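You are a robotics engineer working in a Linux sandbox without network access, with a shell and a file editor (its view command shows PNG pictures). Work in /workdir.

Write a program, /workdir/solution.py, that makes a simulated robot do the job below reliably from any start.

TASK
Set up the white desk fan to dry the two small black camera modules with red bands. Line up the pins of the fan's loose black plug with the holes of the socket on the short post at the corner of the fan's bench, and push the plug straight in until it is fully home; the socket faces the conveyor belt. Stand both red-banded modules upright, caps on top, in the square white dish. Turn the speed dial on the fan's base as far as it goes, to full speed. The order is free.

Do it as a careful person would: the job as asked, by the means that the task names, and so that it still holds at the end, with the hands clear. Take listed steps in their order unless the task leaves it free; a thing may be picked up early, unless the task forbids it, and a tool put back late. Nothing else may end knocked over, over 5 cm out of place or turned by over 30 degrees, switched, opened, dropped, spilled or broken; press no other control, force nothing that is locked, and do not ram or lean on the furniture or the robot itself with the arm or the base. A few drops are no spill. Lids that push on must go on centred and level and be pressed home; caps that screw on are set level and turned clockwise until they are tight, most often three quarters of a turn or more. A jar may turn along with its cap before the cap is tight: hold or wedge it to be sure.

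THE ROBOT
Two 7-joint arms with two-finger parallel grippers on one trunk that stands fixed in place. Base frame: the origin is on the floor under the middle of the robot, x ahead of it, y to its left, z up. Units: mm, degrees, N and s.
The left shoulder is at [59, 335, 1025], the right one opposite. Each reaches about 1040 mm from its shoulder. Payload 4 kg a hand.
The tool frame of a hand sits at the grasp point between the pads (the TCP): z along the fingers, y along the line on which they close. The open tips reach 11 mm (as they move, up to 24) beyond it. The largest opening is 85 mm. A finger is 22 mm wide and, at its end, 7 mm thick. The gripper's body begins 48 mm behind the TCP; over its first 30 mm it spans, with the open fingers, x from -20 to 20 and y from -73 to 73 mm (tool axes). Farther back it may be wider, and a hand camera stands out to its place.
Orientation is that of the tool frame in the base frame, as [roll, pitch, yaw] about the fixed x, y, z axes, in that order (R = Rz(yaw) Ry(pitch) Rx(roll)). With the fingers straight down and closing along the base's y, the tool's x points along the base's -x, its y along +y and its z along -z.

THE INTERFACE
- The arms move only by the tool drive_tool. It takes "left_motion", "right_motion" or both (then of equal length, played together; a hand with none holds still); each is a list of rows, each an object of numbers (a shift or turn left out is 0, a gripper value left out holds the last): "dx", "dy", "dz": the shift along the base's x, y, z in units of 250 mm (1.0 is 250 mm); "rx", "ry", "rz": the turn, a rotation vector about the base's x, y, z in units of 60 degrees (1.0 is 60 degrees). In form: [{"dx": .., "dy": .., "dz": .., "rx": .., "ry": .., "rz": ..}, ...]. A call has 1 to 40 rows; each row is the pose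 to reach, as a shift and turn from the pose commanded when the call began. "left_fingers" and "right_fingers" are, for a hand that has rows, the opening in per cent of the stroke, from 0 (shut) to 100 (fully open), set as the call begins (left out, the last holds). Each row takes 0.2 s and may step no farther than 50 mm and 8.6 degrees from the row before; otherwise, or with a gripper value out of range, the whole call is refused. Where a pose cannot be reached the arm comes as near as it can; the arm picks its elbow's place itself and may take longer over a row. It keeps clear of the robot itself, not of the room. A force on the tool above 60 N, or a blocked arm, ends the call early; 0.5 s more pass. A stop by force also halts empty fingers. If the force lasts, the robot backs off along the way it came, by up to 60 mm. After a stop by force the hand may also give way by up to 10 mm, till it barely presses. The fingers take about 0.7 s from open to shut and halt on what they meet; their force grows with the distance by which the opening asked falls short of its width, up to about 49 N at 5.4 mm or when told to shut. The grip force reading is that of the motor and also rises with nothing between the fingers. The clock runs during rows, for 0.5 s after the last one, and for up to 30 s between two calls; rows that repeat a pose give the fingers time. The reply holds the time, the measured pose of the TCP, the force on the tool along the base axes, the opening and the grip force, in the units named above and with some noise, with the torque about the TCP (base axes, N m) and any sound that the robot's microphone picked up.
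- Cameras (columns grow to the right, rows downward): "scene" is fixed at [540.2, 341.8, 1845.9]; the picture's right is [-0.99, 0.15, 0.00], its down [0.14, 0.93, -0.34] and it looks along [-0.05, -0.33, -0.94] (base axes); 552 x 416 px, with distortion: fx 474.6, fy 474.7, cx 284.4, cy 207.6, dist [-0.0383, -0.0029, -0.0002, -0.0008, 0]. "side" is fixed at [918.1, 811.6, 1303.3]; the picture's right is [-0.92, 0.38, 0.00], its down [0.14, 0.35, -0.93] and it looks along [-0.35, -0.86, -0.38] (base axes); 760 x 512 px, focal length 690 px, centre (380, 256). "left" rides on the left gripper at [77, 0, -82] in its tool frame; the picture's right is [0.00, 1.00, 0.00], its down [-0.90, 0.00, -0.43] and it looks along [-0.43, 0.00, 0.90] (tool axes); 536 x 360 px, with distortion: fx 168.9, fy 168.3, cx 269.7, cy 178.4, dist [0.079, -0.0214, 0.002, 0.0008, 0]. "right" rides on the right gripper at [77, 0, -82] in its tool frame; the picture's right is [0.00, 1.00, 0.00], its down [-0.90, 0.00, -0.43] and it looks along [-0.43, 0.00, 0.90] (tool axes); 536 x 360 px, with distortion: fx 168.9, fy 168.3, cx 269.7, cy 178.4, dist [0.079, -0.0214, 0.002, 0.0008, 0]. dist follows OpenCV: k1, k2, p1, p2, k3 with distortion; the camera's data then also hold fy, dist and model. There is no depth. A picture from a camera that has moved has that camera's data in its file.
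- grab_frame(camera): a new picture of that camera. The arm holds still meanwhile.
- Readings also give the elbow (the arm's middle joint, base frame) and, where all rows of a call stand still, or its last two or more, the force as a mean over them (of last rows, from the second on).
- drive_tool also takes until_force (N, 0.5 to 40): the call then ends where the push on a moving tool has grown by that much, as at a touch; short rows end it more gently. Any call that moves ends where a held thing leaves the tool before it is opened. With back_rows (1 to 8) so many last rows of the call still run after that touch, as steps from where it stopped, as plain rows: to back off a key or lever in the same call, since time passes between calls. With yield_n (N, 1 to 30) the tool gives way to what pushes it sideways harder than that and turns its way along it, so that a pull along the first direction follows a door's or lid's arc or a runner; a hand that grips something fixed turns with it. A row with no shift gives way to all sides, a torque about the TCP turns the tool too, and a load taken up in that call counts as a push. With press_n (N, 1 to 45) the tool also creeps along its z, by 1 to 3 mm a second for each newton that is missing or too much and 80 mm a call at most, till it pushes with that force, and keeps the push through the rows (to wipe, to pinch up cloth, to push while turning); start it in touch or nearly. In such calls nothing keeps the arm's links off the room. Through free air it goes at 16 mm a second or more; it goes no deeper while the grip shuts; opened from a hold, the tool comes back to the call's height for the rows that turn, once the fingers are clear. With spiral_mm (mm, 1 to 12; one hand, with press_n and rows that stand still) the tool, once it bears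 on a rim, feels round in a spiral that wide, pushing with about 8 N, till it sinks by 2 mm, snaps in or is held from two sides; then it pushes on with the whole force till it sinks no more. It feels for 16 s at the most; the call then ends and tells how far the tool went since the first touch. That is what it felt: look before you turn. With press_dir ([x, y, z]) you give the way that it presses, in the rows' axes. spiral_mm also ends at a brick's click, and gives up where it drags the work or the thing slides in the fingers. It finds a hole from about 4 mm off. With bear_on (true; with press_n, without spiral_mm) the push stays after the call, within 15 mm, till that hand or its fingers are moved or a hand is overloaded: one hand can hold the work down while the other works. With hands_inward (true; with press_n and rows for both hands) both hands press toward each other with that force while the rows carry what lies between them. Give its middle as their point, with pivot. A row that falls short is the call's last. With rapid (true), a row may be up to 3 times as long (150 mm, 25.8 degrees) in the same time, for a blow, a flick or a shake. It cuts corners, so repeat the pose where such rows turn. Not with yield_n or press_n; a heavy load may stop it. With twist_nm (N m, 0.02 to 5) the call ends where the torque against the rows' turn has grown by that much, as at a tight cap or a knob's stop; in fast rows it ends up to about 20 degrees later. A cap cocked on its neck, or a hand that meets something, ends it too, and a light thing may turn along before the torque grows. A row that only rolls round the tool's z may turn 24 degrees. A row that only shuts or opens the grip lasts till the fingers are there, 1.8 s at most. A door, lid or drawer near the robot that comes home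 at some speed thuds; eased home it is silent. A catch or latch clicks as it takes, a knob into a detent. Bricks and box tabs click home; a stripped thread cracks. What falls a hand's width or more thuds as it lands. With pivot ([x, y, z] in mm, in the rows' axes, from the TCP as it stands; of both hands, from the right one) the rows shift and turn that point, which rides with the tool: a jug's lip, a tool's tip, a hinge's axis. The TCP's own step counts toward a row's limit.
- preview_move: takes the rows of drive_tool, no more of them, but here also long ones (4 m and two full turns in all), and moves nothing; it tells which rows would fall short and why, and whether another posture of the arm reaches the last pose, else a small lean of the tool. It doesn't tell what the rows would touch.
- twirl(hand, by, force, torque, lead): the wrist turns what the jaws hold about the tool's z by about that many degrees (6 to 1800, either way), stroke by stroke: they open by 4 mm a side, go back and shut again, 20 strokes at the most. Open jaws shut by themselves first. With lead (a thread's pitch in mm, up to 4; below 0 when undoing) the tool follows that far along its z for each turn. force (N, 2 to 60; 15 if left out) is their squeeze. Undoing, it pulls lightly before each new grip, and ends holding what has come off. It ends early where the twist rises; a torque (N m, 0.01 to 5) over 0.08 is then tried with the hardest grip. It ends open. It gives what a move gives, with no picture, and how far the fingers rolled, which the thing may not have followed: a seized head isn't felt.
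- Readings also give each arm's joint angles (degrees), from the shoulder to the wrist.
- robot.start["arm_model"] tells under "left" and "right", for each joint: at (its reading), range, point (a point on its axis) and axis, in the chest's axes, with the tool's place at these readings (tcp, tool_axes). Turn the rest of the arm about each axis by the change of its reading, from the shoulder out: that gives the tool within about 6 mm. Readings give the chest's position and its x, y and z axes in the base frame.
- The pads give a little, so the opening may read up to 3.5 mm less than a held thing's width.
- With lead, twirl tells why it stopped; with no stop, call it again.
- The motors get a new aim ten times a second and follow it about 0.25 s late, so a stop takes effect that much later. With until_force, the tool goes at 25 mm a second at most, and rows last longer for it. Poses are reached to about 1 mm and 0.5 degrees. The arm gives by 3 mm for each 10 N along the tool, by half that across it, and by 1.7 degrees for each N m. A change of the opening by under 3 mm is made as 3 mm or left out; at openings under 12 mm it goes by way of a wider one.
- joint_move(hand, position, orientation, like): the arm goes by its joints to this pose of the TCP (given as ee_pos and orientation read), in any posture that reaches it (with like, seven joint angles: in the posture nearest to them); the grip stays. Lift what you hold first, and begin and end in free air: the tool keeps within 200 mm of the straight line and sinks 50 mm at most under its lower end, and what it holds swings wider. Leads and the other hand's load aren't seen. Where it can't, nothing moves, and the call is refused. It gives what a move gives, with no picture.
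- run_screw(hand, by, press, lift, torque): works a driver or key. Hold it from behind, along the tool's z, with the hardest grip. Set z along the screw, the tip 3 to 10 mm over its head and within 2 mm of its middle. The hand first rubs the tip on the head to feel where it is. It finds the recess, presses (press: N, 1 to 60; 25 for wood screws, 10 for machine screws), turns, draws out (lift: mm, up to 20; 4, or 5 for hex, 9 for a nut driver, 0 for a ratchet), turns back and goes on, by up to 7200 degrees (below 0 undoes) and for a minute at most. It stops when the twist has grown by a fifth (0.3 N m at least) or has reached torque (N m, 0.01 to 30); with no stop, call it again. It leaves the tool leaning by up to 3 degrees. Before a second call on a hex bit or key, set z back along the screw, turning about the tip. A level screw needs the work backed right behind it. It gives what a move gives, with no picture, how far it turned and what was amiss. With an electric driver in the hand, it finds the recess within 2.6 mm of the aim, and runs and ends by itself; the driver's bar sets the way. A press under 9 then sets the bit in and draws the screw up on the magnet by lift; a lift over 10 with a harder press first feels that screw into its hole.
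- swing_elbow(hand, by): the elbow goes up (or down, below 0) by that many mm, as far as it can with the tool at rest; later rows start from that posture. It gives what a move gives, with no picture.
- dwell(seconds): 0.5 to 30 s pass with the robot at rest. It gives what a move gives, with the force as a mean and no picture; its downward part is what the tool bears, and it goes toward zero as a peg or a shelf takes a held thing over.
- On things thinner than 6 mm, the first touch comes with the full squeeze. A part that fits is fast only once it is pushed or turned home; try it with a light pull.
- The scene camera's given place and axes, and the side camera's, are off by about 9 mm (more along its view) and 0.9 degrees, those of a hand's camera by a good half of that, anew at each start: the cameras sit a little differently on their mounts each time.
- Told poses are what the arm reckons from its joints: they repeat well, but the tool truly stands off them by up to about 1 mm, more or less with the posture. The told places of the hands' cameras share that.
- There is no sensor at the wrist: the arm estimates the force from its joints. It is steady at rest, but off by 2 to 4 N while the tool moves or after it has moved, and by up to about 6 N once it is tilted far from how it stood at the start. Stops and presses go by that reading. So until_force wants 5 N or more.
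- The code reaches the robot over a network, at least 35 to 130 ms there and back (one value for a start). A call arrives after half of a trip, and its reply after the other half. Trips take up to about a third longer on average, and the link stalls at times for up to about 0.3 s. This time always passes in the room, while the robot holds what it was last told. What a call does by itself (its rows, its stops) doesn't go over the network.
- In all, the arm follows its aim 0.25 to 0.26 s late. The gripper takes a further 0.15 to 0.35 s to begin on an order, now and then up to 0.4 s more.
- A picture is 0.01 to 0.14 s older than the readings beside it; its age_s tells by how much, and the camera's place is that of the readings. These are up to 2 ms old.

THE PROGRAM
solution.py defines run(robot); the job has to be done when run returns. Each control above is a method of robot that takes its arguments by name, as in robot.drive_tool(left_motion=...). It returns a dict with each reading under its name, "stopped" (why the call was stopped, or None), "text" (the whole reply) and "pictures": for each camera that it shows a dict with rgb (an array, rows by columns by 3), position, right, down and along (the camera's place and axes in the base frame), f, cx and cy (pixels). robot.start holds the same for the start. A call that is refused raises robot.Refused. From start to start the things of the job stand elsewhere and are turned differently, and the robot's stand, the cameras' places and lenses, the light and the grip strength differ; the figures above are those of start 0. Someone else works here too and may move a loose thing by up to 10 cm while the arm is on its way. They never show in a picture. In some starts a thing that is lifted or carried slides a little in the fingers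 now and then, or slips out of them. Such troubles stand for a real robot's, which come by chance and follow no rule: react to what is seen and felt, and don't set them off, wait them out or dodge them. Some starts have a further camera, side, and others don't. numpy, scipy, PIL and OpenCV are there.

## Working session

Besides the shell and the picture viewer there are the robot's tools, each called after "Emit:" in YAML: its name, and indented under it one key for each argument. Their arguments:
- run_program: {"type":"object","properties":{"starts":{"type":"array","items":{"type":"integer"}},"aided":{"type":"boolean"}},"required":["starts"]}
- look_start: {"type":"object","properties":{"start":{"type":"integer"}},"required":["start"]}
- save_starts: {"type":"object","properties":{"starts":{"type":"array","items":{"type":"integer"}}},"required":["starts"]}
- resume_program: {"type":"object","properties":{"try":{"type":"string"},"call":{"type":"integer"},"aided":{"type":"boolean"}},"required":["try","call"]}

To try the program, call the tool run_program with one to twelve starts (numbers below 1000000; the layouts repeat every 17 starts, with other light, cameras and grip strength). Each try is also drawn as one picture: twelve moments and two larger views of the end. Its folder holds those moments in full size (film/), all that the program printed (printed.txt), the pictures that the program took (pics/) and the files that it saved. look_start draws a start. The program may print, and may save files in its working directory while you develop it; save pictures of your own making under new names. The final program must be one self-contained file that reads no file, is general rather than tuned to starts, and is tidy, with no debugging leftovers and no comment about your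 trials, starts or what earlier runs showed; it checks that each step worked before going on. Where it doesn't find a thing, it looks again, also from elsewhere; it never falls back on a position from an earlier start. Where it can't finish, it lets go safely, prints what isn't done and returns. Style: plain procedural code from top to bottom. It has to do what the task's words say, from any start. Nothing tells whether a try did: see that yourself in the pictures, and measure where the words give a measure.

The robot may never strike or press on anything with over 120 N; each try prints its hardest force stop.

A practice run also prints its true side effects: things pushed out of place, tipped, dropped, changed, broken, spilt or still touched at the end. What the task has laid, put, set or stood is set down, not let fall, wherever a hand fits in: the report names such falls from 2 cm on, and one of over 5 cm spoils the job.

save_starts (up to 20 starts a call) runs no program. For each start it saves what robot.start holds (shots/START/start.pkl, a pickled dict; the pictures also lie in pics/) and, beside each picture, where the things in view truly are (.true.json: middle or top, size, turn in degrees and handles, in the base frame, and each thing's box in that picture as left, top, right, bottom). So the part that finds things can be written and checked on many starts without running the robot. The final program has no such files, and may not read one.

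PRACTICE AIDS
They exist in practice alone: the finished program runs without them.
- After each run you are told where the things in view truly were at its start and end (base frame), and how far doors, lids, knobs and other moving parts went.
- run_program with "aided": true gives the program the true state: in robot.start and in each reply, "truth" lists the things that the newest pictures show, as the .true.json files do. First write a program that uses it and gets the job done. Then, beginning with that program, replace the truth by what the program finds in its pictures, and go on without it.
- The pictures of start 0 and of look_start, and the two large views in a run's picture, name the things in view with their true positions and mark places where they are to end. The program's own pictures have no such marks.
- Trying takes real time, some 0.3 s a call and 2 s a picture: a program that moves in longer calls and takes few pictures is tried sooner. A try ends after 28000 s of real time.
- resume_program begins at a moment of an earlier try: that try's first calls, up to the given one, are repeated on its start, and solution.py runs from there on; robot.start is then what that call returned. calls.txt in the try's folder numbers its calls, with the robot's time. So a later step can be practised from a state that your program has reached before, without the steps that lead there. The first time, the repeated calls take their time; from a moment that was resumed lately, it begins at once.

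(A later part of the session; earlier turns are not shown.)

```bash
cd /workdir && cat src/a_head.py src/b_arm.py src/c_vision.py
```

```text
"""Stand two red-banded modules in the dish, plug the desk fan in, and turn it to full speed.

The left arm does the work and its hand camera does the looking. Lengths are in mm, angles in degrees.
"""
import itertools

import cv2
import numpy as np
from scipy.ndimage import map_coordinates
from scipy.optimize import least_squares
from scipy.spatial import cKDTree
from scipy.spatial.transform import Rotation

UP = np.array([0.0, 0.0, 1.0])
CORNERS = np.array(list(itertools.product((-1, 1), repeat=3)))
STROKE = 85.0
UPPER_ARM, FOREARM, WRIST_TO_TCP = 420.8, 314.4, 309.5
WRIST_REACH = 730.0
CAMERA_TILT = 25.5

BENCH_HEIGHT = 760.0
HOLE_HEIGHT = 85.0
PIN_SPACING = 19.0
PIN_LENGTH = 19.0
CORD_REACH = 345.0
PLUG_HALF = np.array([18.0, 20.0, 12.0])
MODULE_RADIUS = 12.5
MODULE_HEIGHT = 22.0
DISH_OUTER, DISH_INNER, DISH_HEIGHT, DISH_FLOOR = 64.5, 58.5, 40.0, 3.0
BASE_RADIUS = 104.0
DIAL_OFFSET = 64.5
KNOB_RADIUS, KNOB_FOOT, KNOB_TOP, BLADE_TOP = 15.5, 36.0, 52.5, 62.0
DIAL_TRAVEL = 120.0
LOOSE_HEIGHT, POST_HEIGHT = 48.0, 145.0
FIRM_PUSH, HARDEST_PUSH = 29.0, 55.0

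# The socket's post, plate and foot: the middle and half size of each, in the socket's axes from between its holes.
POST = np.array([[(0, -15, -24), (48, 70, 14)], [(0, 0, -6), (42, 42, 6)], [(0, -84, -25), (62, 2, 20)]], float)

# For each thing that is carried: its width, the opening asked to hold it, and the opening to come and go.
# A module is held lightly, so that its cap stays on.
GRIPS = {"module": (25, 21.5, 42), "plug": (36, 0, 49)}

CELL = 3.0
PLAN = np.meshgrid(np.arange(200, 1200, CELL), np.arange(-450, 500, CELL))

# Sets of views over the bench: the spot looked at, then the view's azimuth, elevation and distance.
SIDE_VIEWS = [((620, 200), -95, 58, 360), ((520, 260), -70, 52, 380), ((740, 260), -110, 55, 380)]
SURVEYS = [[((500, 180), -35, 76, 340), ((620, 260), -55, 68, 340), ((620, 200), -95, 58, 360)],
           [((540, 170), -120, 62, 330), ((440, 330), -45, 75, 330), ((740, 100), -35, 62, 300)],
           [((680, 120), -80, 55, 320), ((580, 330), -10, 78, 330), ((420, 200), -85, 78, 330)]]

# Ways to stand a module in the dish, the best first: the height of the fingers over the module's foot,
# the height from which it is let go where the hand does not fit in, and the clearance wanted.
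PLACINGS = [(6, 0, 13), (8, 0, 9), (13, 0, 7), (14.5, 0, 4.5), (14.5, 6, 4.5), (14.5, 12, 4.5), (14.5, 16, 4), (16, 17, 3)]

state = {}
world = {}


class Trouble(Exception):
    """A step did not work out."""


# ---------------------------------------------------------------- geometry

def unit(vector):
    return np.asarray(vector, float) / np.linalg.norm(vector)


def turn(degrees):
    """Rotation matrix of a rotation vector."""
    return cv2.Rodrigues(np.radians(np.asarray(degrees, float)))[0]


def turn_between(before, after):
    return Rotation.from_matrix(after @ before.T).as_rotvec(degrees=True)


def heading(azimuth):
    return np.array([np.cos(np.radians(azimuth)), np.sin(np.radians(azimuth)), 0.0])


def azimuth_of(vector):
    return np.degrees(np.arctan2(vector[1], vector[0]))


def wrap(angle, period=360.0):
    return (angle + period / 2) % period - period / 2


def on_bench(place, height=0.0):
    return np.array([place[0], place[1], world["bench"] + height])


def tool_axes(azimuth, pitch, roll=0.0):
    """The fingers point along the azimuth, down by the pitch; without roll the camera is on top."""
    ahead = heading(azimuth)
    cos, sin = np.cos(np.radians(pitch)), np.sin(np.radians(pitch))
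    x, z = ahead * sin + UP * cos, ahead * cos - UP * sin
    return np.column_stack([x, np.cross(z, x), z]) @ turn([0, 0, roll])


def circle(radius, height, count=20):
    angles = np.arange(count) * 2 * np.pi / count
    return np.column_stack([radius * np.cos(angles), radius * np.sin(angles), np.full(count, float(height))])


def box_skin(x, y, z, spacing):
    """Points on the faces of a box given by its three ranges."""
    ticks = [np.linspace(a, b, int(np.ceil(abs(b - a) / spacing)) + 1) for a, b in (x, y, z)]
    points = np.stack(np.meshgrid(*ticks), -1).reshape(-1, 3)
    return points[np.any([np.isin(points[:, i], ticks[i][[0, -1]]) for i in range(3)], axis=0)]


def between(start, goal, step, angle_step):
    """Poses along the straight way from one pose to another, without the first."""
    shift, spin = goal[0] - start[0], turn_between(start[1], goal[1])
    count = int(max(1, np.ceil(np.linalg.norm(shift) / step), np.ceil(np.linalg.norm(spin) / angle_step)))
    return [(start[0] + shift * k / count, turn(spin * k / count) @ start[1]) for k in range(1, count + 1)]


def shifted(pose, shift):
    return pose[0] + shift, pose[1]


def backed(pose, distance):
    return pose[0] - distance * pose[1][:, 2], pose[1]


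# ---------------------------------------------------------------- the arm's joints

def arm_frames(joints):
    """The tool's pose, and a point on each joint and its axis."""
    model = state["model"]
    rotation, shift = state["chest_axes"], state["chest"]
    points, axes = np.zeros((7, 3)), np.zeros((7, 3))
    for i in range(7):
        points[i], axes[i] = rotation @ model["point"][i] + shift, rotation @ model["axis"][i]
        rotation = rotation @ turn(model["axis"][i] * (joints[i] - model["at"][i]))
        shift = points[i] - rotation @ model["point"][i]
    return (rotation @ model["tcp"] + shift, rotation @ model["tool_axes"].T), points, axes


def solve_joints(pose, joints):
    """The joint angles that reach the pose with the least change, or None."""
    for _ in range(40):
        (position, axes), points, joint_axes = arm_frames(joints)
        error = np.r_[pose[0] - position, 5 * turn_between(axes, pose[1])]
        if np.linalg.norm(error) < 0.4:
            return joints
        jacobian = np.vstack([np.radians(np.cross(joint_axes, position - points).T), 5 * joint_axes.T])
        change = jacobian.T @ np.linalg.solve(jacobian @ jacobian.T + 0.005 * np.eye(6), error)
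        joints = joints + change * min(1.0, 25 / np.abs(change).max())
    return None


def joint_room(joints):
    limits = state["model"]["range"]
    return np.minimum(joints - limits[:, 0], limits[:, 1] - joints).min()


def within_reach(pose):
    return 290 < np.linalg.norm(backed(pose, WRIST_TO_TCP)[0] - state["shoulder"]) < WRIST_REACH


def postures(pose, swings=(20, 45, -5, 70, 90)):
    """Joint angles that reach the pose, with the elbow swung outward from the top by each angle."""
    if not within_reach(pose):
        return
    line = backed(pose, WRIST_TO_TCP)[0] - state["shoulder"]
    span, along = np.linalg.norm(line), unit(line)
    rise = np.arccos((UPPER_ARM ** 2 + span ** 2 - FOREARM ** 2) / (2 * UPPER_ARM * span))
    for swing in swings:
        upper = np.cos(rise) * along + np.sin(rise) * turn(-swing * along) @ unit(UP - along[2] * along)
        fore = unit(line - UPPER_ARM * upper)
        bend, inward = np.degrees(np.arccos(upper @ fore)), unit(fore - upper @ fore * upper)
        arm = np.column_stack([inward, np.cross(upper, inward), upper])
        shoulder = Rotation.from_matrix(arm).as_euler("ZYZ", degrees=True) * [-1, 1, 1]
        wrist = Rotation.from_matrix((arm @ turn([0, bend, 0])).T @ pose[1] * [-1, -1, 1]).as_euler("ZYZ", degrees=True)
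        for flip in (wrist, wrap(wrist * [1, -1, 1] + [180, 0, 180])):
            joints = solve_joints(pose, np.r_[shoulder, bend, flip])
            if joints is not None and joint_room(joints) > 4 and all(
                    np.abs(joints - refused).max() > 10 for refused in state["refused"]):
                yield joints


# ---------------------------------------------------------------- clearance

def finger_angle(opening):
    return np.arcsin((opening / 2 - 5.7) / 57.5)


def tip_reach(opening):
    """How far the fingertips stand out beyond the TCP."""
    return 57.5 * np.cos(finger_angle(opening)) - 33


def link_points(start, end):
    """Points on a link of a finger between two joints, each given as half width, y and z."""
    count = int(np.linalg.norm(np.subtract(start, end)) / 7) + 2
    return np.array([[side * half, y + dy, z + dz] for half, y, z in np.linspace(start, end, count)
                     for side in (-1, 0, 1) for dy, dz in ((5, 0), (-5, 0), (0, 5), (0, -5))])


def hand_points(opening):
    """Points on the gripper, its camera and the wrist, in the tool frame."""
    if opening not in state["hands"]:
        tip, pad, crank = tip_reach(opening), opening / 2, 0.58 - finger_angle(opening)
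        inner, outer = np.array([13.5, pad + 7.5, tip - 44.5]), np.array([13.5, pad + 25.5, tip - 51])
        root, knee = np.array([19.5, 13.2, -77.5]), [13.5, 30.6 + 31.7 * np.cos(crank), -83.5 + 31.7 * np.sin(crank)]
        widening = np.r_[19.5, (0.75 * inner + 0.25 * root)[1:]]
        links = [([7, pad + 8.5, tip - 23], outer), (inner, outer), (inner, widening), (widening, root), (outer, knee),
                 (knee, [13.5, 30.6, -83.5])]
        finger = np.vstack([box_skin((-11, 11), (pad, pad + 7.5), (tip - 37.5, tip), 5.5)]
                           + [link_points(*link) for link in links])
        camera = box_skin((-13, 13), (-13, 13), (-26, 0), 9) @ turn([0, -25.5, 0]).T + [77, 0, -84]
        mounts = [box_skin((38, 70), (-8, 8), (-122, -105), 17), box_skin((38, 77), (-45, 45), (-168, -130), 20),
                  box_skin((-53, -30), (-17, 17), (-118, -83), 12), box_skin((-24, 24), (-30, 30), (-80, -66), 12)]
        wrist = [circle(39, depth, 16) for depth in range(-90, -240, -24)]
        state["hands"][opening] = np.vstack([finger, finger * [1, -1, 1], camera] + mounts + wrist)
    return state["hands"][opening]


def block(centre, axes, half):
    return np.asarray(centre, float), axes, np.asarray(half, float)


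def drum(centre, axes, radius, half_length):
    return np.asarray(centre, float), axes, np.array([radius, half_length])


def distance_to(solid, points):
    centre, axes, half = solid
    local = np.abs((points - centre) @ axes)
    if len(half) == 2:
        local = np.stack([np.hypot(local[..., 0], local[..., 1]), local[..., 2]], -1)
    excess = local - half
    return np.linalg.norm(np.maximum(excess, 0), axis=-1) + np.minimum(excess.max(-1), 0)


def fan_solids():
    foot = on_bench(world["fan"])
    if "dial" not in world:
        return [drum(foot + 200 * UP, np.eye(3), 160, 200)]
    ahead = heading(world["fan_azimuth"])
    axis = np.column_stack([np.cross(UP, ahead), UP, ahead])
    hub = on_bench(world["dial"], 265)
    rings = [(-180, -70, 60), (-70, -55, 112), (-55, -40, 128), (-40, -10, 135), (-10, 0, 129), (0, 8, 122),
             (8, 16, 110), (16, 27, 90)]
    steps = [(BASE_RADIUS + 2, 13), (100, 17), (80, 22), (60, 27), (24, 200)]
    return ([drum(hub + ahead * (back + front) / 2, axis, radius, (front - back) / 2) for back, front, radius in rings]
            + [drum(foot, np.eye(3), radius, height) for radius, height in steps]
            + [drum(on_bench(world["dial"]), np.eye(3), 35, KNOB_FOOT)])


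def dish_solids():
    if "dish" not in world:
        return []
    dish = world["dish"]
    solids = [block(on_bench(dish), turn(dish[2] * UP), [DISH_OUTER, DISH_OUTER, DISH_FLOOR])]
    for side in dish[2] + np.array([0, 90, 180, 270]):
        middle = on_bench(dish) + heading(side) * (DISH_OUTER + DISH_INNER) / 2
        solids.append(block(middle, turn(side * UP), [(DISH_OUTER - DISH_INNER) / 2, DISH_OUTER, DISH_HEIGHT]))
    return solids


def obstacles(floor):
    """The fan, the socket's post, the robot's mast, and the bench raised by the given floor."""
    solids = [block(on_bench([0, 0], floor - 500), np.eye(3), [3000, 3000, 500]),
              drum(state["chest"] - [25, 0, 0], np.eye(3), 55, 900)]
    if "fan" in world:
        solids += fan_solids()
    if "socket" in world:
        holes, axes = world["socket"]
        solids += [block(holes + axes @ middle, axes, half) for middle, half in POST]
    return solids


def travel_obstacles():
    """Travel and views stay above all that is loose, since that may have been moved."""
    return obstacles(LOOSE_HEIGHT if "socket" in world else POST_HEIGHT)


def module_solids(modules):
    return [drum(middle, axes, MODULE_RADIUS + 0.5, MODULE_HEIGHT / 2) for middle, axes in modules]


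def gap(points, solids, radii=0.0):
    """The least distance between the points and the solids, counted up to 60."""
    least = 60.0
    middle = points.mean(0)
    extent = np.linalg.norm(points - middle, axis=1).max() + np.max(radii)
    for solid in solids:
        if distance_to(solid, middle) < extent + least:
            least = min(least, (distance_to(solid, points) - radii).min())
    return least


def hand_gap(pose, opening, solids):
    return gap(hand_points(opening) @ pose[1].T + pose[0], solids)


def links_gap(joints, solids):
    _, points, axes = arm_frames(joints)
    balls = np.vstack([np.linspace(points[1], points[3], 8), np.linspace(points[3], points[5], 8)[:-1],
                       np.linspace(points[5], points[6], 5)[:2], points[5] + np.outer([-24, 24], axes[5])])
    return gap(balls, solids, np.r_[np.full(8, 70), np.linspace(65, 50, 7), np.full(4, 46)])


def follow(joints, poses, solids, least_gap=10, least_room=3):
    """The joint angles at the end of straight moves through the poses; None where the arm would not get through."""
    start = arm_frames(joints)[0]
    for goal in poses:
        for pose in between(start, goal, 30, 10):
            joints = solve_joints(pose, joints)
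            if joints is None or joint_room(joints) < least_room or links_gap(joints, solids) < least_gap:
                return None
        start = goal
    return joints


def way_gap(poses, opening, solids):
    return min(hand_gap(pose, opening, solids) for start, goal in zip(poses, poses[1:])
               for pose in [start] + between(start, goal, 12, 8))


def posture_for(poses, solids, least_gap=10):
    """A posture at the first pose from which the arm gets through the others, near the present one."""
    now = joint_angles()
    choices = sorted(postures(poses[0]), key=lambda joints: np.abs(joints - now).max() + 2 * abs(joints[2] + 25)
                     - 3 * min(joint_room(joints), 25))
    for room, joints in itertools.product((12, 4), choices):
        if links_gap(joints, solids) >= least_gap and follow(joints, poses[1:], solids, least_gap, room) is not None:
            return joints
    return None


# ---------------------------------------------------------------- moving

def tool_pose(hand="left"):
    reading = state["reading"]
    return (np.array(reading[hand + "_ee_pos"], float),
            Rotation.from_euler("xyz", reading[hand + "_orientation"], degrees=True).as_matrix())


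def joint_angles():
    return np.array(state["reading"]["left_joint angles"], float)


def opening_now():
    return state["reading"]["left_width"]


def force_now():
    return np.array(state["reading"]["left_wrist_force"], float)


def command(control, **arguments):
    state["reading"] = getattr(state["robot"], control)(**arguments)
    return state["reading"]


def drive(poses, opening=None, step=25.0, rest=0, hand="left", loaded=False, **options):
    """Go straight through the poses and rest for some rows. Gives the reason of a stop, or None.

    Rows count from the last aim. The measured pose stands for it, except while the hand is loaded.
    """
    aim = state["aim"] if loaded else tool_pose(hand)
    way = [pose for start, goal in zip([aim] + poses, poses) for pose in between(start, goal, step, 6.0)]
    way += [([aim] + poses)[-1]] * rest
    if opening is not None:
        options[hand + "_fingers"] = float(np.clip(100 * opening / STROKE, 0, 100))
    for first in range(0, len(way), 40):
        rows = [dict(zip(("dx", "dy", "dz", "rx", "ry", "rz"),
                         np.r_[(pose[0] - aim[0]) / 250, turn_between(aim[1], pose[1]) / 60].tolist()))
                for pose in way[first:first + 40]]
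        stop = command("drive_tool", **{hand + "_motion": rows}, **options)["stopped"]
        aim = state["aim"] = tool_pose(hand) if stop else way[first:first + 40][-1]
        if stop:
            return stop
    return None


def set_fingers(opening):
    row = dict.fromkeys(("dx", "dy", "dz", "rx", "ry", "rz"), 0.0)
    command("drive_tool", left_motion=[row] * 5, left_fingers=float(np.clip(100 * opening / STROKE, 0, 100)))


def heard(sound):
    return any("heard" in line and sound in line for line in state["reading"]["text"].splitlines())


def sweep_gap(start, goal, solids):
    """The clearance of hand and links while the joints go evenly from one posture to another."""
    count = int(np.abs(goal - start).max() / 4) + 2
    return min(min(hand_gap(arm_frames(joints)[0], STROKE, solids), links_gap(joints, solids))
               for joints in np.linspace(start, goal, count))


def route_to(goal):
    """Postures that take the empty hand to the goal, directly or farther from the work; None if all are blocked."""
    solids, start = travel_obstacles(), joint_angles()
    needed = min(25, sweep_gap(start, start, solids) - 2, sweep_gap(goal, goal, solids) - 2)
    shifts = [(-20, 25, 60), (-50, 70, 120), (-60, 170, 80), (-100, 160, 220), (-120, 280, 160), (-150, 200, 330)]
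    for parts, shift in itertools.product(([], [0.5], [0, 1], [0, 0.5, 1]), shifts):
        stations = [start + part * (goal - start) for part in parts]
        route = [solve_joints(shifted(arm_frames(joints)[0], shift), joints) for joints in stations] + [goal]
        if all(joints is not None and joint_room(joints) > 1 for joints in route) and all(
                sweep_gap(a, b, solids) >= needed for a, b in zip([start] + route, route)):
            return route
    return None


def route_for(way, opening, solids, margin):
    """A route to a posture from which the hand gets through the poses with the margin all round, or None."""
    if not all(map(within_reach, way)) or way_gap(way, opening, solids) < margin:
        return None
    joints = posture_for(way, solids)
    return None if joints is None else route_to(joints)


def go(route):
    """Go evenly by the joints, in pieces short enough to keep the tool near a straight line; tells whether it got there."""
    for goal in route:
        start = joint_angles()
        pieces = int(np.abs((goal - start) * [1.5, 1.5, 1.2, 1.2, 1, 1, 0.4]).max() / 70) + 1
        for joints in np.linspace(start, goal, pieces + 1)[1:]:
            position, axes = arm_frames(joints)[0]
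            angles = Rotation.from_matrix(axes).as_euler("xyz", degrees=True)
            try:
                reply = command("joint_move", hand="left", position=position.tolist(), orientation=angles.tolist(),
                                like=joints.tolist())
            except state["robot"].Refused:
                state["refused"].append(route[-1])
                return False
            if reply["stopped"]:
                raise Trouble("the arm was stopped on its way")
    return True
# ---------------------------------------------------------------- pictures

def camera_pose(view):
    """The camera's told pose, corrected by what is known of how it sits on its mount."""
    return view["position"] + view["axes"] @ state["mount"][:3], view["axes"] @ turn(state["mount"][3:])


def project(view, points):
    position, axes = camera_pose(view)
    local = (points - position) @ axes
    depth = np.maximum(local[..., 2], 1.0)
    x, y = local[..., 0] / depth, local[..., 1] / depth
    k1, k2, p1, p2, k3 = view["dist"]
    square = np.minimum(x * x + y * y, 4.0)
    gain = 1 + square * (k1 + square * (k2 + square * k3))
    bent = np.stack([x * gain + 2 * p1 * x * y + p2 * (square + 2 * x * x),
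                     y * gain + 2 * p2 * x * y + p1 * (square + 2 * y * y)], -1)
    return bent * view["focal"] + view["centre"]


def points_at_height(view, pixels, height):
    position, axes = camera_pose(view)
    flat = cv2.undistortPoints(((pixels - view["centre"]) / view["focal"]).reshape(-1, 1, 2), np.eye(3), view["dist"])
    rays = np.column_stack([flat[:, 0], np.ones(len(pixels))]) @ axes.T
    return position + rays * (world["bench"] + height - position[2]) / np.minimum(rays[:, 2:], -1e-3)


def sample(view, layer, points):
    pixels = project(view, points)
    return map_coordinates(view[layer], [pixels[..., 1], pixels[..., 0]], order=1)


def blur(image, sigma):
    return cv2.GaussianBlur(image, (0, 0), sigma)


def ramp(values, low, high):
    return np.clip((values - low) / (high - low), 0, 1)


def balanced(rgb):
    """The picture without its colour cast, scaled so that white things read about 1."""
    pixels = rgb.reshape(-1, 3).astype(np.float32)
    grey = pixels[(pixels.max(1) < 245) & (pixels.min(1) > 0.75 * pixels.max(1)) & (pixels[:, 0] > 0.88 * pixels[:, 1])]
    grey = grey[grey[:, 1] >= np.percentile(grey[:, 1], 85)]
    white = np.median(grey / grey[:, 1:2], axis=0) * max(np.percentile(pixels[:, 1], 99.5), 215)
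    return (rgb / white).astype(np.float32)


def free_of_fingers(view, pose, opening):
    mask = np.ones(view["grey"].shape, np.float32)
    points = hand_points(round(opening))
    points = points[(points[:, 0] < 25) & (points[:, 2] > -85)] @ pose[1].T + pose[0]
    ranges = np.linalg.norm(points - camera_pose(view)[0], axis=1)
    for pixel, radius in zip(project(view, points), 4.5 * view["focal"][0] / ranges):
        cv2.circle(mask, pixel.astype(int).tolist(), int(radius), 0, -1)
    mask[int(0.8 * len(mask)):] = 0
    return cv2.morphologyEx(mask, cv2.MORPH_OPEN, np.ones((15, 15)))


def make_view(picture):
    """A hand camera picture as layers of values from 0 to 1, with the camera's data."""
    left, _, right = np.linalg.svd(np.column_stack([picture["right"], picture["down"], picture["along"]]))
    red, green, blue = cv2.split(balanced(picture["rgb"]))
    view = {"position": np.array(picture["position"], float), "axes": left @ right, "grey": (red + green + blue) / 3,
            "focal": np.array([picture["f"], picture.get("fy", picture["f"])]),
            "centre": np.array([picture["cx"], picture["cy"]]), "dist": np.array(picture.get("dist", [0.0] * 5), float)}
    greenness = blur((green - red) * (picture["rgb"][..., 0] < 250), 0.5)
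    bench_greenness = np.maximum(cv2.dilate(blur(greenness, 1), np.ones((7, 7))), 0.05 + 0.07 * view["grey"])
    view["thing"] = 1 - ramp(greenness / bench_greenness, 0.25, 0.75)
    view["white"] = view["thing"] * ramp(np.minimum(np.minimum(red, green), blue), 0.42, 0.58)
    view["dark"] = view["thing"] - cv2.morphologyEx(view["white"], cv2.MORPH_OPEN, np.ones((5, 5)))
    ground = np.maximum(cv2.morphologyEx(blur(view["grey"], 1), cv2.MORPH_CLOSE, np.ones((35, 35))), 0.45)
    view["blot"] = view["thing"] * cv2.morphologyEx(ramp(view["grey"] / ground, 0.82, 0.55), cv2.MORPH_CLOSE, np.ones((5, 5)))
    view["red"] = ramp(blur(red - np.maximum(green, blue), 0.6), 0.015, 0.09) * ramp(green, 0.8, 0.6)
    view["shade"] = view["thing"] * ramp(view["grey"] / cv2.dilate(blur(view["grey"], 1), np.ones((25, 25))), 0.9, 0.65)
    view["seen"] = free_of_fingers(view, tool_pose(), opening_now())
    view["seen_dark"] = view["seen"] * (1 - view["thing"] + view["dark"])
    view["seen_edge"] = view["seen"] * ramp(cv2.dilate(blur(greenness, 0.8), np.ones((5, 5))), 0.03, 0.09)
    view["seen_light"] = view["seen"] * (1 - view["thing"] + view["white"])
    return view


# ---------------------------------------------------------------- matching shapes with pictures

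def cutouts(views, middle, half, layers, weight="seen"):
    """For each view that shows a box on the bench: the view, the box's first pixel, the layers and their weight there."""
    corners = middle + half * CORNERS
    found = []
    for view in views:
        pixels = np.clip(project(view, corners), 0, view["grey"].shape[::-1]).astype(int)
        low, high = pixels.min(0), pixels.max(0)
        area = np.s_[low[1]:high[1], low[0]:high[0]]
        if min(high - low) > 5 and view["seen"][area].mean() > 0.3:
            found.append((view, low, np.dstack([view[layer][area] for layer in layers]), view[weight][area][..., None]))
    return found


def draw(parts, cutout):
    """Convex parts, each given as points and a value for every layer, as the camera would see them."""
    view, low, layers, _ = cutout
    rows, columns, depth = layers.shape
    fine = 4 if rows * columns < 10000 else 2
    canvas = np.zeros((fine * rows, fine * columns, depth), np.uint8)
    camera = camera_pose(view)[0]
    for points, values in sorted(parts, key=lambda part: -np.linalg.norm(part[0].mean(0) - camera)):
        corners = (np.clip(project(view, points) - low, -900, 900) + 0.5) * fine - 0.5
        cv2.fillConvexPoly(canvas, cv2.convexHull(np.round(16 * corners).astype(np.int32)), [255 * v for v in values], shift=4)
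    return cv2.resize(canvas, (columns, rows), interpolation=cv2.INTER_AREA).reshape(layers.shape) / np.float32(255)


def without(parts, cutout):
    """The cutout with no weight where the parts are."""
    position, axes = camera_pose(cutout[0])
    ahead = [(points[(points - position) @ axes[:, 2] > 25], values) for points, values in parts]
    covered = draw([part for part in ahead if len(part[0]) > 2], cutout)[..., 0]
    return (*cutout[:3], cutout[3] * (1 - cv2.dilate(covered, np.ones((3, 3))))[..., None])


def mismatch(parts, cuts, sigma):
    return np.concatenate([blur((draw(parts, cut) - cut[2]) * cut[3], sigma).ravel() for cut in cuts])


def misfit(parts, cuts):
    """The mismatch on and just round the shape in each layer, as a share of what the shape covers."""
    wrong, covered = 0.0, 1.0
    for cut in cuts:
        drawn = draw(parts, cut)
        near = cv2.dilate(drawn[..., 0], np.ones((7, 7)))[..., None] * cut[3]
        wrong, covered = wrong + ((drawn - cut[2]) ** 2 * near).sum((0, 1)), covered + (drawn * near).sum((0, 1))
    return wrong / covered


def shown(parts, cuts):
    """The share of the shape that the cutouts show."""
    drawn = [draw(parts, cut)[..., :1] for cut in cuts]
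    return sum((area * cut[3]).sum() for area, cut in zip(drawn, cuts)) / (5 + sum(area.sum() for area in drawn))


def fit(shape, values, cuts, steps, sigmas=(3, 0.8), prior=lambda values: []):
    """The values for which the shape matches the cutouts best, and the mismatch that is left."""
    def errors(trial):
        return np.r_[mismatch(shape(trial), cuts, sigma), prior(trial)]

    values = np.array(values, float)
    for sigma in sigmas:
        left, nudges = errors(values), np.diag(steps) * sigma
        for _ in range(12):
            slopes = np.column_stack([errors(values + nudge) - errors(values - nudge) for nudge in nudges]) / 2
            change = -nudges @ np.linalg.solve(slopes.T @ slopes + 0.01 * np.eye(len(values)), slopes.T @ left)
            trials = [(errors(values + share * change), values + share * change) for share in (0.4, 1, 2.5)]
            best, moved = min(trials, key=lambda trial: trial[0] @ trial[0])
            if best @ best > 0.9995 * (left @ left):
                break
            left, values = best, moved
    return values, left @ left


def best_fit(shape, guesses, cuts, steps, count, **options):
    """Fit from the most promising guesses and keep the best result."""
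    ranked = sorted(guesses, key=lambda guess: np.sum(mismatch(shape(guess), cuts, 2) ** 2))
    return min((fit(shape, guess, cuts, steps, **options) for guess in ranked[:count]), key=lambda result: result[1])[0]


# ---------------------------------------------------------------- plan views of the bench

def hull(views, layer, points, least=2):
    """How far each point belongs to the layer in all the views that show it."""
    seen = np.array([sample(view, "seen", points) > 0.9 for view in views])
    values = np.array([sample(view, layer, points) for view in views])
    return np.where(seen, values, 1).min(0) * (seen.sum(0) >= min(least, len(views)))


def plan_points(height):
    return np.dstack([*PLAN, np.full(PLAN[0].shape, world["bench"] + height)])


def ring_mean(plan, inner, outer):
    ticks = CELL * np.arange(-int(outer / CELL), int(outer / CELL) + 1)
    radii = np.hypot(ticks, ticks[:, None])
    kernel = ((radii >= inner) & (radii <= outer)).astype(np.float32)
    return cv2.filter2D(plan.astype(np.float32), -1, kernel / kernel.sum())


def plan_distance(place):
    return np.hypot(PLAN[0] - place[0], PLAN[1] - place[1])


def peaks(scores, least, apart):
    """The places in the plan that score best, the best one first."""
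    places = []
    while scores.max() > least and len(places) < 5:
        places.append(np.array([PLAN[0].flat[scores.argmax()], PLAN[1].flat[scores.argmax()]]))
        scores = np.where(plan_distance(places[-1]) > apart, scores, 0)
    return places
```

```bash
cd /workdir && cat src/d_views.py src/e_find.py src/f_small.py src/g_look.py
```

```text
# ---------------------------------------------------------------- taking views

def take_view():
    return make_view(state["robot"].grab_frame(camera="left")["pictures"]["left"])


def bearing(place):
    """The azimuth in which the arm points to reach a place."""
    return azimuth_of(place[:2] - state["shoulder"][:2])


def view_pose(target, azimuth, elevation, distance, roll):
    """The tool pose that has the target in the middle of the hand camera's picture."""
    offset, along = state["camera"]
    axes = tool_axes(azimuth, elevation - CAMERA_TILT, roll)
    return target - axes @ (offset + distance * along), axes


def look_at(target, azimuth, elevation, distance, roll=0.0):
    """A view of the target from as near the wanted direction as the arm can get, or None."""
    solids = travel_obstacles()
    changes = itertools.product((0, -15, 15, -30, 30, -50, 50), (0, 12, -12, 24), (0, 20, 45, 80))
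    for swing, lift, back in sorted(changes, key=lambda change: np.abs(change) @ [1, 1.3, 0.5]):
        pose = view_pose(target, azimuth + swing, elevation + lift, distance + back, roll)
        if within_reach(pose) and hand_gap(pose, STROKE, solids) > 6:
            joints = posture_for([pose], solids, 20)
            route = None if joints is None else route_to(joints)
            if route is not None and go(route):
                return take_view()
    return None


def look_round(target, wishes):
    return [view for view in (look_at(target, *wish) for wish in wishes) if view is not None]


def survey(wishes):
    return [view for spot, *wish in wishes for view in look_round(on_bench(spot), [wish])]
# ---------------------------------------------------------------- the fan, the dish and the socket

def first_found(fitter, views, places):
    return next((found for found in (fitter(views, place) for place in places) if found is not None), None)


def prism(outline, bottom, top):
    return np.vstack([outline + bottom * UP, outline + top * UP])


def rounded(half, radius):
    """Points on a box with rounded edges."""
    ball = np.array([heading(a) * np.cos(e) + UP * np.sin(e) for a in (0, 30, 60, 90) for e in (0, 0.5, 1.0)] + [UP])
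    return np.vstack([(half - radius + radius * ball) * signs for signs in CORNERS])


def base_shape(place):
    return [(prism(circle(radius, 0, 48), 3, top) + on_bench(place), [1]) for radius, top in ((BASE_RADIUS, 15), (20, 150))]


def fit_fan(views, place):
    """The middle of the fan's round white base, if it stands near the place."""
    cuts = cutouts(views, on_bench(place, 10), [135, 135, 10], ["white"])
    if not cuts:
        return None
    fan = fit(base_shape, place, cuts, [1, 1])[0]
    state['dbg']=misfit(base_shape(fan), cuts)
    return fan if misfit(base_shape(fan), cuts)[0] < 0.17 and shown(base_shape(fan), cuts) > 0.25 else None


def find_fan(views):
    white = hull(views, "white", plan_points(12), 1)
    return first_found(fit_fan, views, peaks(ring_mean(white, 0, 95) - ring_mean(white, 115, 135), 0.6, 150))


def knob_shape(knob):
    """From its x, its y and the azimuth of its blade."""
    blade = rounded(np.array([KNOB_RADIUS, 3.5, 6]), 1) @ turn(knob[2] * UP).T + (BLADE_TOP - 6) * UP
    return [(points + on_bench(knob), [1]) for points in (prism(circle(KNOB_RADIUS, 0, 24), KNOB_FOOT, KNOB_TOP), blade)]


def fit_knob(views, place):
    cuts = cutouts(views, on_bench(place, KNOB_TOP), [26, 26, 18], ["shade"])
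    if not cuts:
        return None
    knob = best_fit(knob_shape, [np.r_[place[:2], azimuth] for azimuth in range(0, 180, 15)], cuts, [0.6, 0.6, 2], 4)
    state['dbg']=misfit(knob_shape(knob), cuts)
    return knob if misfit(knob_shape(knob), cuts)[0] < 0.25 and shown(knob_shape(knob), cuts) > 0.25 else None


def find_knob(views):
    """The grey knob on the fan's base."""
    shade = hull(views, "shade", plan_points(KNOB_TOP - 6))
    scores = (ring_mean(shade, 0, 13) - ring_mean(shade, 24, 32)) * (abs(plan_distance(world["fan"]) - DIAL_OFFSET) < 12)
    return first_found(fit_knob, views, peaks(scores, 0.3, 30))


def dish_shape(dish):
    corner = circle(7, 0, 16)[:5] + [DISH_OUTER - 7, DISH_OUTER - 7, 0]
    outline = np.vstack([corner @ turn((dish[2] + side) * UP).T for side in (0, 90, 180, 270)])
    return [(prism(outline, 1, DISH_HEIGHT) + on_bench(dish), [1])]


def fit_dish(views, place):
    """The dish's x, y and turn, if it stands near the place."""
    cuts = cutouts(views, on_bench(place, 20), [105, 105, 20], ["thing"], "seen_light")
    if not cuts:
        return None
    dish = best_fit(dish_shape, [np.r_[place[:2], yaw] for yaw in range(0, 90, 10)], cuts, [1, 1, 1], 2)
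    state['dbg']=misfit(dish_shape(dish), cuts)
    return dish if misfit(dish_shape(dish), cuts)[0] < 0.05 else None


def find_dish(views):
    white = hull(views, "white", plan_points(DISH_HEIGHT), 1)
    scores = (ring_mean(white, 0, 60) - ring_mean(white, 88, 105)) * (plan_distance(world["fan"]) > 140)
    return first_found(fit_dish, views, peaks(scores, 0.45, 100))


def socket_axes(azimuth):
    """Along the line of the holes, up, and out of the socket's face."""
    return np.column_stack([np.cross(UP, heading(azimuth)), UP, heading(azimuth)])


def dark_dots(view):
    grey = blur(view["grey"], 0.6)
    ground = cv2.morphologyEx(grey, cv2.MORPH_CLOSE, cv2.getStructuringElement(cv2.MORPH_ELLIPSE, (15, 15)))
    depth = (1 - grey / np.maximum(ground, 0.01)) * (ground > 0.4) * view["seen"]
    count, labels, boxes, _ = cv2.connectedComponentsWithStats((depth > 0.27).astype(np.uint8))
    dots = []
    for left, top, width, height, _ in boxes[1:]:
        if max(width, height) < 14 and min(left, top) > 2:
            weights = np.clip(depth[top - 2:top + height + 2, left - 2:left + width + 2] - 0.12, 0, 1)
            moments = cv2.moments(weights)
            dots.append([left - 2 + moments["m10"] / moments["m00"], top - 2 + moments["m01"] / moments["m00"]])
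    return np.array(dots).reshape(-1, 2)


def find_holes(view):
    """Two dark dots amid an upright white plate: their pixels, and the socket's place and azimuth as this view has them."""
    dots = dark_dots(view)
    if len(dots) < 2:
        return None
    points, camera = points_at_height(view, dots, HOLE_HEIGHT), camera_pose(view)[0]
    plate = np.vstack([circle(18, 0), circle(33, 0)])
    choices = []
    for first, second in np.argwhere(abs(np.linalg.norm(points - points[:, None], axis=2) - PIN_SPACING) < 4):
        middle, azimuth = (points[first] + points[second]) / 2, azimuth_of(points[second] - points[first]) - 90
        if heading(azimuth) @ unit(camera - middle) > 0.25 and 170 < np.linalg.norm(middle[:2] - world["fan"]) < 450:
            greys = sample(view, "grey", middle + plate @ socket_axes(azimuth).T)
            if greys.min() > max(0.35, 0.72 * np.median(greys)):
                choices.append((greys.std(), dots[[first, second]], np.r_[middle, azimuth]))
    return min(choices, key=lambda choice: choice[0])[1:] if choices else None


def calibrate(views):
    """Find the socket's pose, the camera's place on its mount and the bench's height together from views of the holes."""
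    sightings = [(view, *holes) for view, holes in zip(views, map(find_holes, views)) if holes is not None]
    if not sightings:
        return 0

    def errors(values):
        state["mount"] = values[4:]
        holes = values[:3] + np.outer([-0.5, 0.5], PIN_SPACING * socket_axes(values[3])[:, 0])
        return np.concatenate([(project(view, holes) - pixels).ravel() / 0.25 for view, pixels, _ in sightings]
                              + [values[4:7] / 4, values[7:] / 0.5, [(values[2] - BENCH_HEIGHT - HOLE_HEIGHT) / 5]])

    values = least_squares(errors, np.r_[sightings[-1][2], state["mount"]], loss="soft_l1", f_scale=2).x
    agreeing = np.sum(np.abs(errors(values)[:4 * len(sightings)]).reshape(-1, 4).max(1) < 6)
    world["socket"], world["bench"] = (values[:3], socket_axes(values[3])), values[2] - HOLE_HEIGHT
    state['res']=errors(values)[:4 * len(sightings)]*.25
    return agreeing
# ---------------------------------------------------------------- the modules and the plug

def placed(parts, pose):
    return [(points @ pose[1].T + pose[0], values) for points, values in parts]


def pose_of(values):
    return values[:3], turn(values[3:])


def values_of(pose):
    return np.r_[pose[0], turn_between(np.eye(3), pose[1])]


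def lowest(parts):
    return min(points[:, 2].min() for points, _ in parts)


def resting(parts, place, axes, floor=0.0):
    """The pose in which the thing touches the floor when turned this way."""
    return on_bench(place, floor - lowest(placed(parts, (np.zeros(3), axes)))), axes


def module_parts():
    """About its middle, with z toward the cap; the second layer is red."""
    return [(prism(circle(radius, 0), bottom, top), [1, red])
            for radius, bottom, top, red in ((MODULE_RADIUS, -11, -10, 0), (MODULE_RADIUS + 0.5, -10, -3, 1),
                                             (MODULE_RADIUS - 0.3, -3, 7, 0), (9.5, 7, 11, 0))]


def plug_parts():
    """Its body, the cord's sleeve and the two pins, about the body's middle, with the pins toward -z and the cord toward -y."""
    sleeve = prism(circle(5, 0, 12), -PLUG_HALF[1] - 12, -PLUG_HALF[1])[:, [0, 2, 1]] + 2.7 * UP
    pin = np.vstack([prism(circle(2, 0, 8), 2 - PIN_LENGTH, 0), -PIN_LENGTH * UP]) - PLUG_HALF[2] * UP
    pins = [pin + [side * PIN_SPACING / 2, 0, 0] for side in (-1, 1)]
    return [(points, [1]) for points in [rounded(PLUG_HALF - 0.3, 5.7), sleeve] + pins]


def parts_of(name):
    return module_parts() if name == "module" else plug_parts()


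def dish_reach(points):
    """Half the side of the square about the dish's middle on which each point lies."""
    if "dish" not in world:
        return np.full(points.shape[:-1], np.inf)
    return np.abs(((points - on_bench(world["dish"])) @ turn(world["dish"][2] * UP))[..., :2]).max(-1)


def in_dish(place):
    return dish_reach(on_bench(place)) < DISH_INNER


def cutouts_round(views, middle, half, layers, weight="seen", others=()):
    """Cutouts that leave out the socket's post, the fan's base, the dish unless they look into it, and other modules."""
    parts = placed([(box[0] + box[1] * CORNERS, [1]) for box in POST], world["socket"]) + base_shape(world["fan"])[:1]
    parts += [part for other in others for part in placed(module_parts(), other)]
    if "dish" in world and not in_dish(middle):
        parts += dish_shape(world["dish"])
    return [without(parts, cut) for cut in cutouts(views, middle, half, layers, weight)]


def bare_bench(views):
    points = plan_points(0)
    return np.max([(1 - sample(view, "thing", points)) * sample(view, "seen", points) for view in views], axis=0)


def open_bench(views):
    """Where the plan has the dish, or mostly bare bench all round."""
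    return ring_mean(np.maximum(bare_bench(views), dish_reach(plan_points(0)) < DISH_OUTER), 25, 60) > 0.55


def solid_plan(views, height):
    """What stands out from the bench at a height, or from the dish where that is."""
    points = plan_points(height)
    return np.where(dish_reach(points) < DISH_OUTER + 12, hull(views, "blot", points), hull(views, "thing", points))


def module_places(views):
    """Places with something of a module's size and some red."""
    solid, points = solid_plan(views, 14), plan_points(6)
    red = np.max([sample(view, "red", points) * sample(view, "seen", points) for view in views], axis=0)
    scores = (ring_mean(solid, 0, 11) - ring_mean(solid, 22, 32)) * ramp(ring_mean(red, 0, 18), -0.02, 0.05)
    return peaks(scores * open_bench(views), 0.3, 20)


def fit_module(views, place, others=()):
    """The pose of the module near the place, be it upright, upside down or on its side; None if there is none."""
    floor, layer = (DISH_FLOOR, "blot") if in_dish(place) else (0.0, "thing")
    parts, cuts = module_parts(), cutouts_round(views, on_bench(place, 12), [28, 28, 16], [layer, "red"], others=others)
    if not cuts:
        return None
    results = []
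    for tilt, yaws in ((0, [0]), (180, [0]), (90, range(0, 360, 30))):
        def pose(values):
            return resting(parts, values, turn(values[2] * UP) @ turn([0, tilt, 0]), floor)

        best = best_fit(lambda values: placed(parts, pose(values)), [np.r_[place[:2], yaw] for yaw in yaws], cuts,
                        [0.7, 0.7, 3], 3)
        results.append((np.sum(mismatch(placed(parts, pose(best)), cuts, 0.8) ** 2), pose(best)))
    module = min(results, key=lambda result: result[0])[1]
    outline, band = misfit(placed(parts, module), cuts)
    state['dbg']=np.array([r[0] for r in results]),outline,band
    return module if outline < 0.3 and band < 1.1 and shown(placed(parts, module), cuts) > 0.25 else None


def plug_places(views):
    """Places within the cord's reach with something of the plug's size that is not white."""
    solid = np.maximum(hull(views, "thing", plan_points(16)), hull(views, "thing", plan_points(32)))
    scores = ring_mean(solid - hull(views, "white", plan_points(24)), 0, 17) - ring_mean(solid, 36, 46)
    possible = open_bench(views) & (plan_distance(cord_outlet()) < CORD_REACH) & (dish_reach(plan_points(0)) > DISH_OUTER)
    return peaks(scores * possible, 0.45, 35)


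def fit_plug(views, place, guess=None):
    """The pose of the plug near the place, however it lies, or near a guessed pose; None if it is not there."""
    parts, steps = plug_parts(), [0.6] * 3 + [1.5] * 3
    cuts, edges = [cutouts_round(views, on_bench(place, 24), [48, 48, 26], ["thing"], weight)
                   for weight in ("seen_dark", "seen_edge")]
    if not cuts:
        return None

    def body(values):
        return placed(parts[:2], pose_of(values))

    def on_the_bench(values):
        return [lowest(placed(parts, pose_of(values))) - world["bench"]]

    def best_of(place, lies, count):
        guesses = [values_of(resting(parts, place, axes)) for axes in lies]
        return best_fit(body, guesses, cuts, steps, count, prior=on_the_bench)

    def doubt(values):
        """The pins tell front from back, and the plug hardly comes to rest with them slanting up."""
        slanting = -0.94 < pose_of(values)[1][2, 2] < -0.3
        return np.sum(mismatch(placed(parts, pose_of(values)), edges, 0.8) ** 2) * (1.2 if slanting else 1.0)

    if guess is None:
        tilts = ([0, 0, 0], [25, 0, 0], [-35, 0, 0], [-75, 0, 0], [180, 0, 0], [0, 90, 0], [0, -90, 0])
        lies = [turn(yaw * UP) @ turn(tilt) for yaw in range(0, 360, 30) for tilt in tilts]
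        guess = pose_of(best_of(best_of(place, lies, 2), lies, 10))
    spun = [best_of(guess[0], [guess[1] @ turn([0, spin, 0])], 1) for spin in (0, 90, 180, 270)]
    best = min((fit(body, values, edges, steps, [0.8], on_the_bench)[0] for values in spun), key=doubt)
    white = np.mean([sample(view, "white", best[None, :3] + circle(8, 0)) for view in views])
    state['dbg']=misfit(body(best), cuts),white,np.array([doubt(v) for v in spun])
    return pose_of(best) if misfit(body(best), cuts)[0] < 0.15 and white < 0.6 and shown(body(best), cuts) > 0.25 else None
# ---------------------------------------------------------------- looking for things

def locate_fan():
    views = []
    for wish in SIDE_VIEWS:
        views += survey([wish])
        place = find_fan(views[-2:]) if views else None
        if place is not None:
            world["fan"] = place
            world.pop("dial", None)
            return views
    raise Trouble("the fan was not found")


def locate_socket(views):
    for wish in [None] + sum(SURVEYS, []):
        views = survey([wish]) if wish else views
        if calibrate(views[-1:]):
            return
    raise Trouble("the socket was not found")


def measure_socket():
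    """Look at the holes from several sides, till enough views agree on them and on the camera's mount."""
    views = []
    for side, *wish in [(15, 50, 240), (30, 35, 160, 35), (0, 30, 150), (-15, 45, 160, -40), (5, 62, 130), (37, 50, 140, -30),
                        (-8, 40, 200, 20), (22, 58, 170), (10, 35, 135, -20)]:
        holes, axes = world["socket"]
        views += look_round(holes, [(azimuth_of(-axes[:, 2]) + side, *wish)])
        if calibrate(views) >= 6:
            return
    raise Trouble("the socket's holes could not be measured")


def locate_dial():
    """Measure the fan's base and its knob; gives the angle by which the dial has been turned up."""
    for side, back in ((0, 0), (20, 30), (-20, 60)):
        ahead = bearing(world["fan"]) + side
        views = look_round(on_bench(world.get("dial", world["fan"]), KNOB_TOP),
                           [(ahead - 55, 32, 220 + back), (ahead - 28, 32, 230 + back)])
        fan = fit_fan(views, world["fan"])
        if fan is None:
            locate_fan()
            continue
        world["fan"] = fan
        knob = find_knob(views)
        if knob is not None:
            world["dial"], world["fan_azimuth"] = knob[:2], azimuth_of(knob[:2] - fan)
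            return wrap(world["fan_azimuth"] - knob[2] - DIAL_TRAVEL / 2, 180) + DIAL_TRAVEL / 2
    raise Trouble("the fan's dial was not found")


def look_into_dish():
    ahead = bearing(world["dish"])
    views = look_round(on_bench(world["dish"], 15), [(ahead - 32, 56, 210), (ahead - 5, 68, 210)])
    dish = fit_dish(views, world["dish"])
    if dish is None:
        raise Trouble("the dish is not where it was")
    world["dish"] = dish
    return views


def look_over_bench(wishes):
    """Survey the bench; note the fan, the dish, and the points at which anything else may be standing or lying."""
    views = survey(wishes)
    fan = find_fan(views)
    if fan is not None and np.linalg.norm(fan - world["fan"]) > 15:
        world["fan"] = fan
        world.pop("dial", None)
        locate_dial()
    dish = find_dish(views)
    if dish is not None:
        world["dish"] = dish
    points = np.stack([plan_points(height) for height in (5, 17, 29, 41)])
    world["clutter"] = points[(hull(views, "thing", points) > 0.5) & (dish_reach(points) > DISH_OUTER + 8)]
    world["free"] = ring_mean(bare_bench(views), 0, 45) > 0.97
    return views, dish is not None


def look_at_module(place):
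    ahead = bearing(place)
    return fit_module(look_round(on_bench(place, 12), [(ahead - 55, 52, 210), (ahead + 5, 62, 200)]), place)


def fit_modules_in_dish(views):
    """Each is fitted a second time, leaving out of the pictures what belongs to the others."""
    found = []
    for place in filter(in_dish, module_places(views)):
        found += new_module(fit_module(views, place, found), found)
    refitted = [fit_module(views, module[0], [other for other in found if other is not module]) for module in found]
    return [module for module in refitted if module is not None]


def modules_in_dish():
    return fit_modules_in_dish(look_into_dish())


def new_module(module, known):
    return [module] if module is not None and all(np.linalg.norm(module[0] - other[0]) > 20 for other in known) else []


def locate_modules():
    """The modules in the dish and on the bench; fewer than two only if the others are nowhere to be seen."""
    modules = None
    for wishes in SURVEYS:
        views, dish_found = look_over_bench(wishes)
        if not dish_found:
            continue
        modules = modules_in_dish() if modules is None else modules
        places = [place for place in module_places(views) if not in_dish(place)] if len(modules) < 2 else []
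        for place in sorted(places, key=lambda place: fit_module(views, place) is None):
            if len(modules) < 2 and new_module((on_bench(place, 11), None), modules):
                modules += new_module(look_at_module(place), modules)
        if len(modules) >= 2:
            break
    if modules is None:
        raise Trouble("the dish was not found")
    return modules


def look_at_plug(place):
    """Two views show how the plug lies; one from its side then fixes its tilt."""
    target, ahead = on_bench(place, 28), bearing(place)
    views = look_round(target, [(ahead - 60, 58, 185), (ahead + 25, 80, 175)])
    plug = fit_plug(views, place)
    if plug is None:
        return None
    side = ahead - 15 + wrap(azimuth_of(plug[1][:, 0]) - ahead + 15, 180)
    views += look_round(plug[0], [(side, 47, 200), (side + 50 * np.sign(ahead - 15 - side), 52, 195)])
    return fit_plug(views, plug[0], plug)


def locate_plug():
    for wishes in SURVEYS:
        views, _ = look_over_bench(wishes)
        for place in plug_places(views)[:3]:
            plug = look_at_plug(place)
            if plug is not None:
                return plug
    raise Trouble("the plug was not found")
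```

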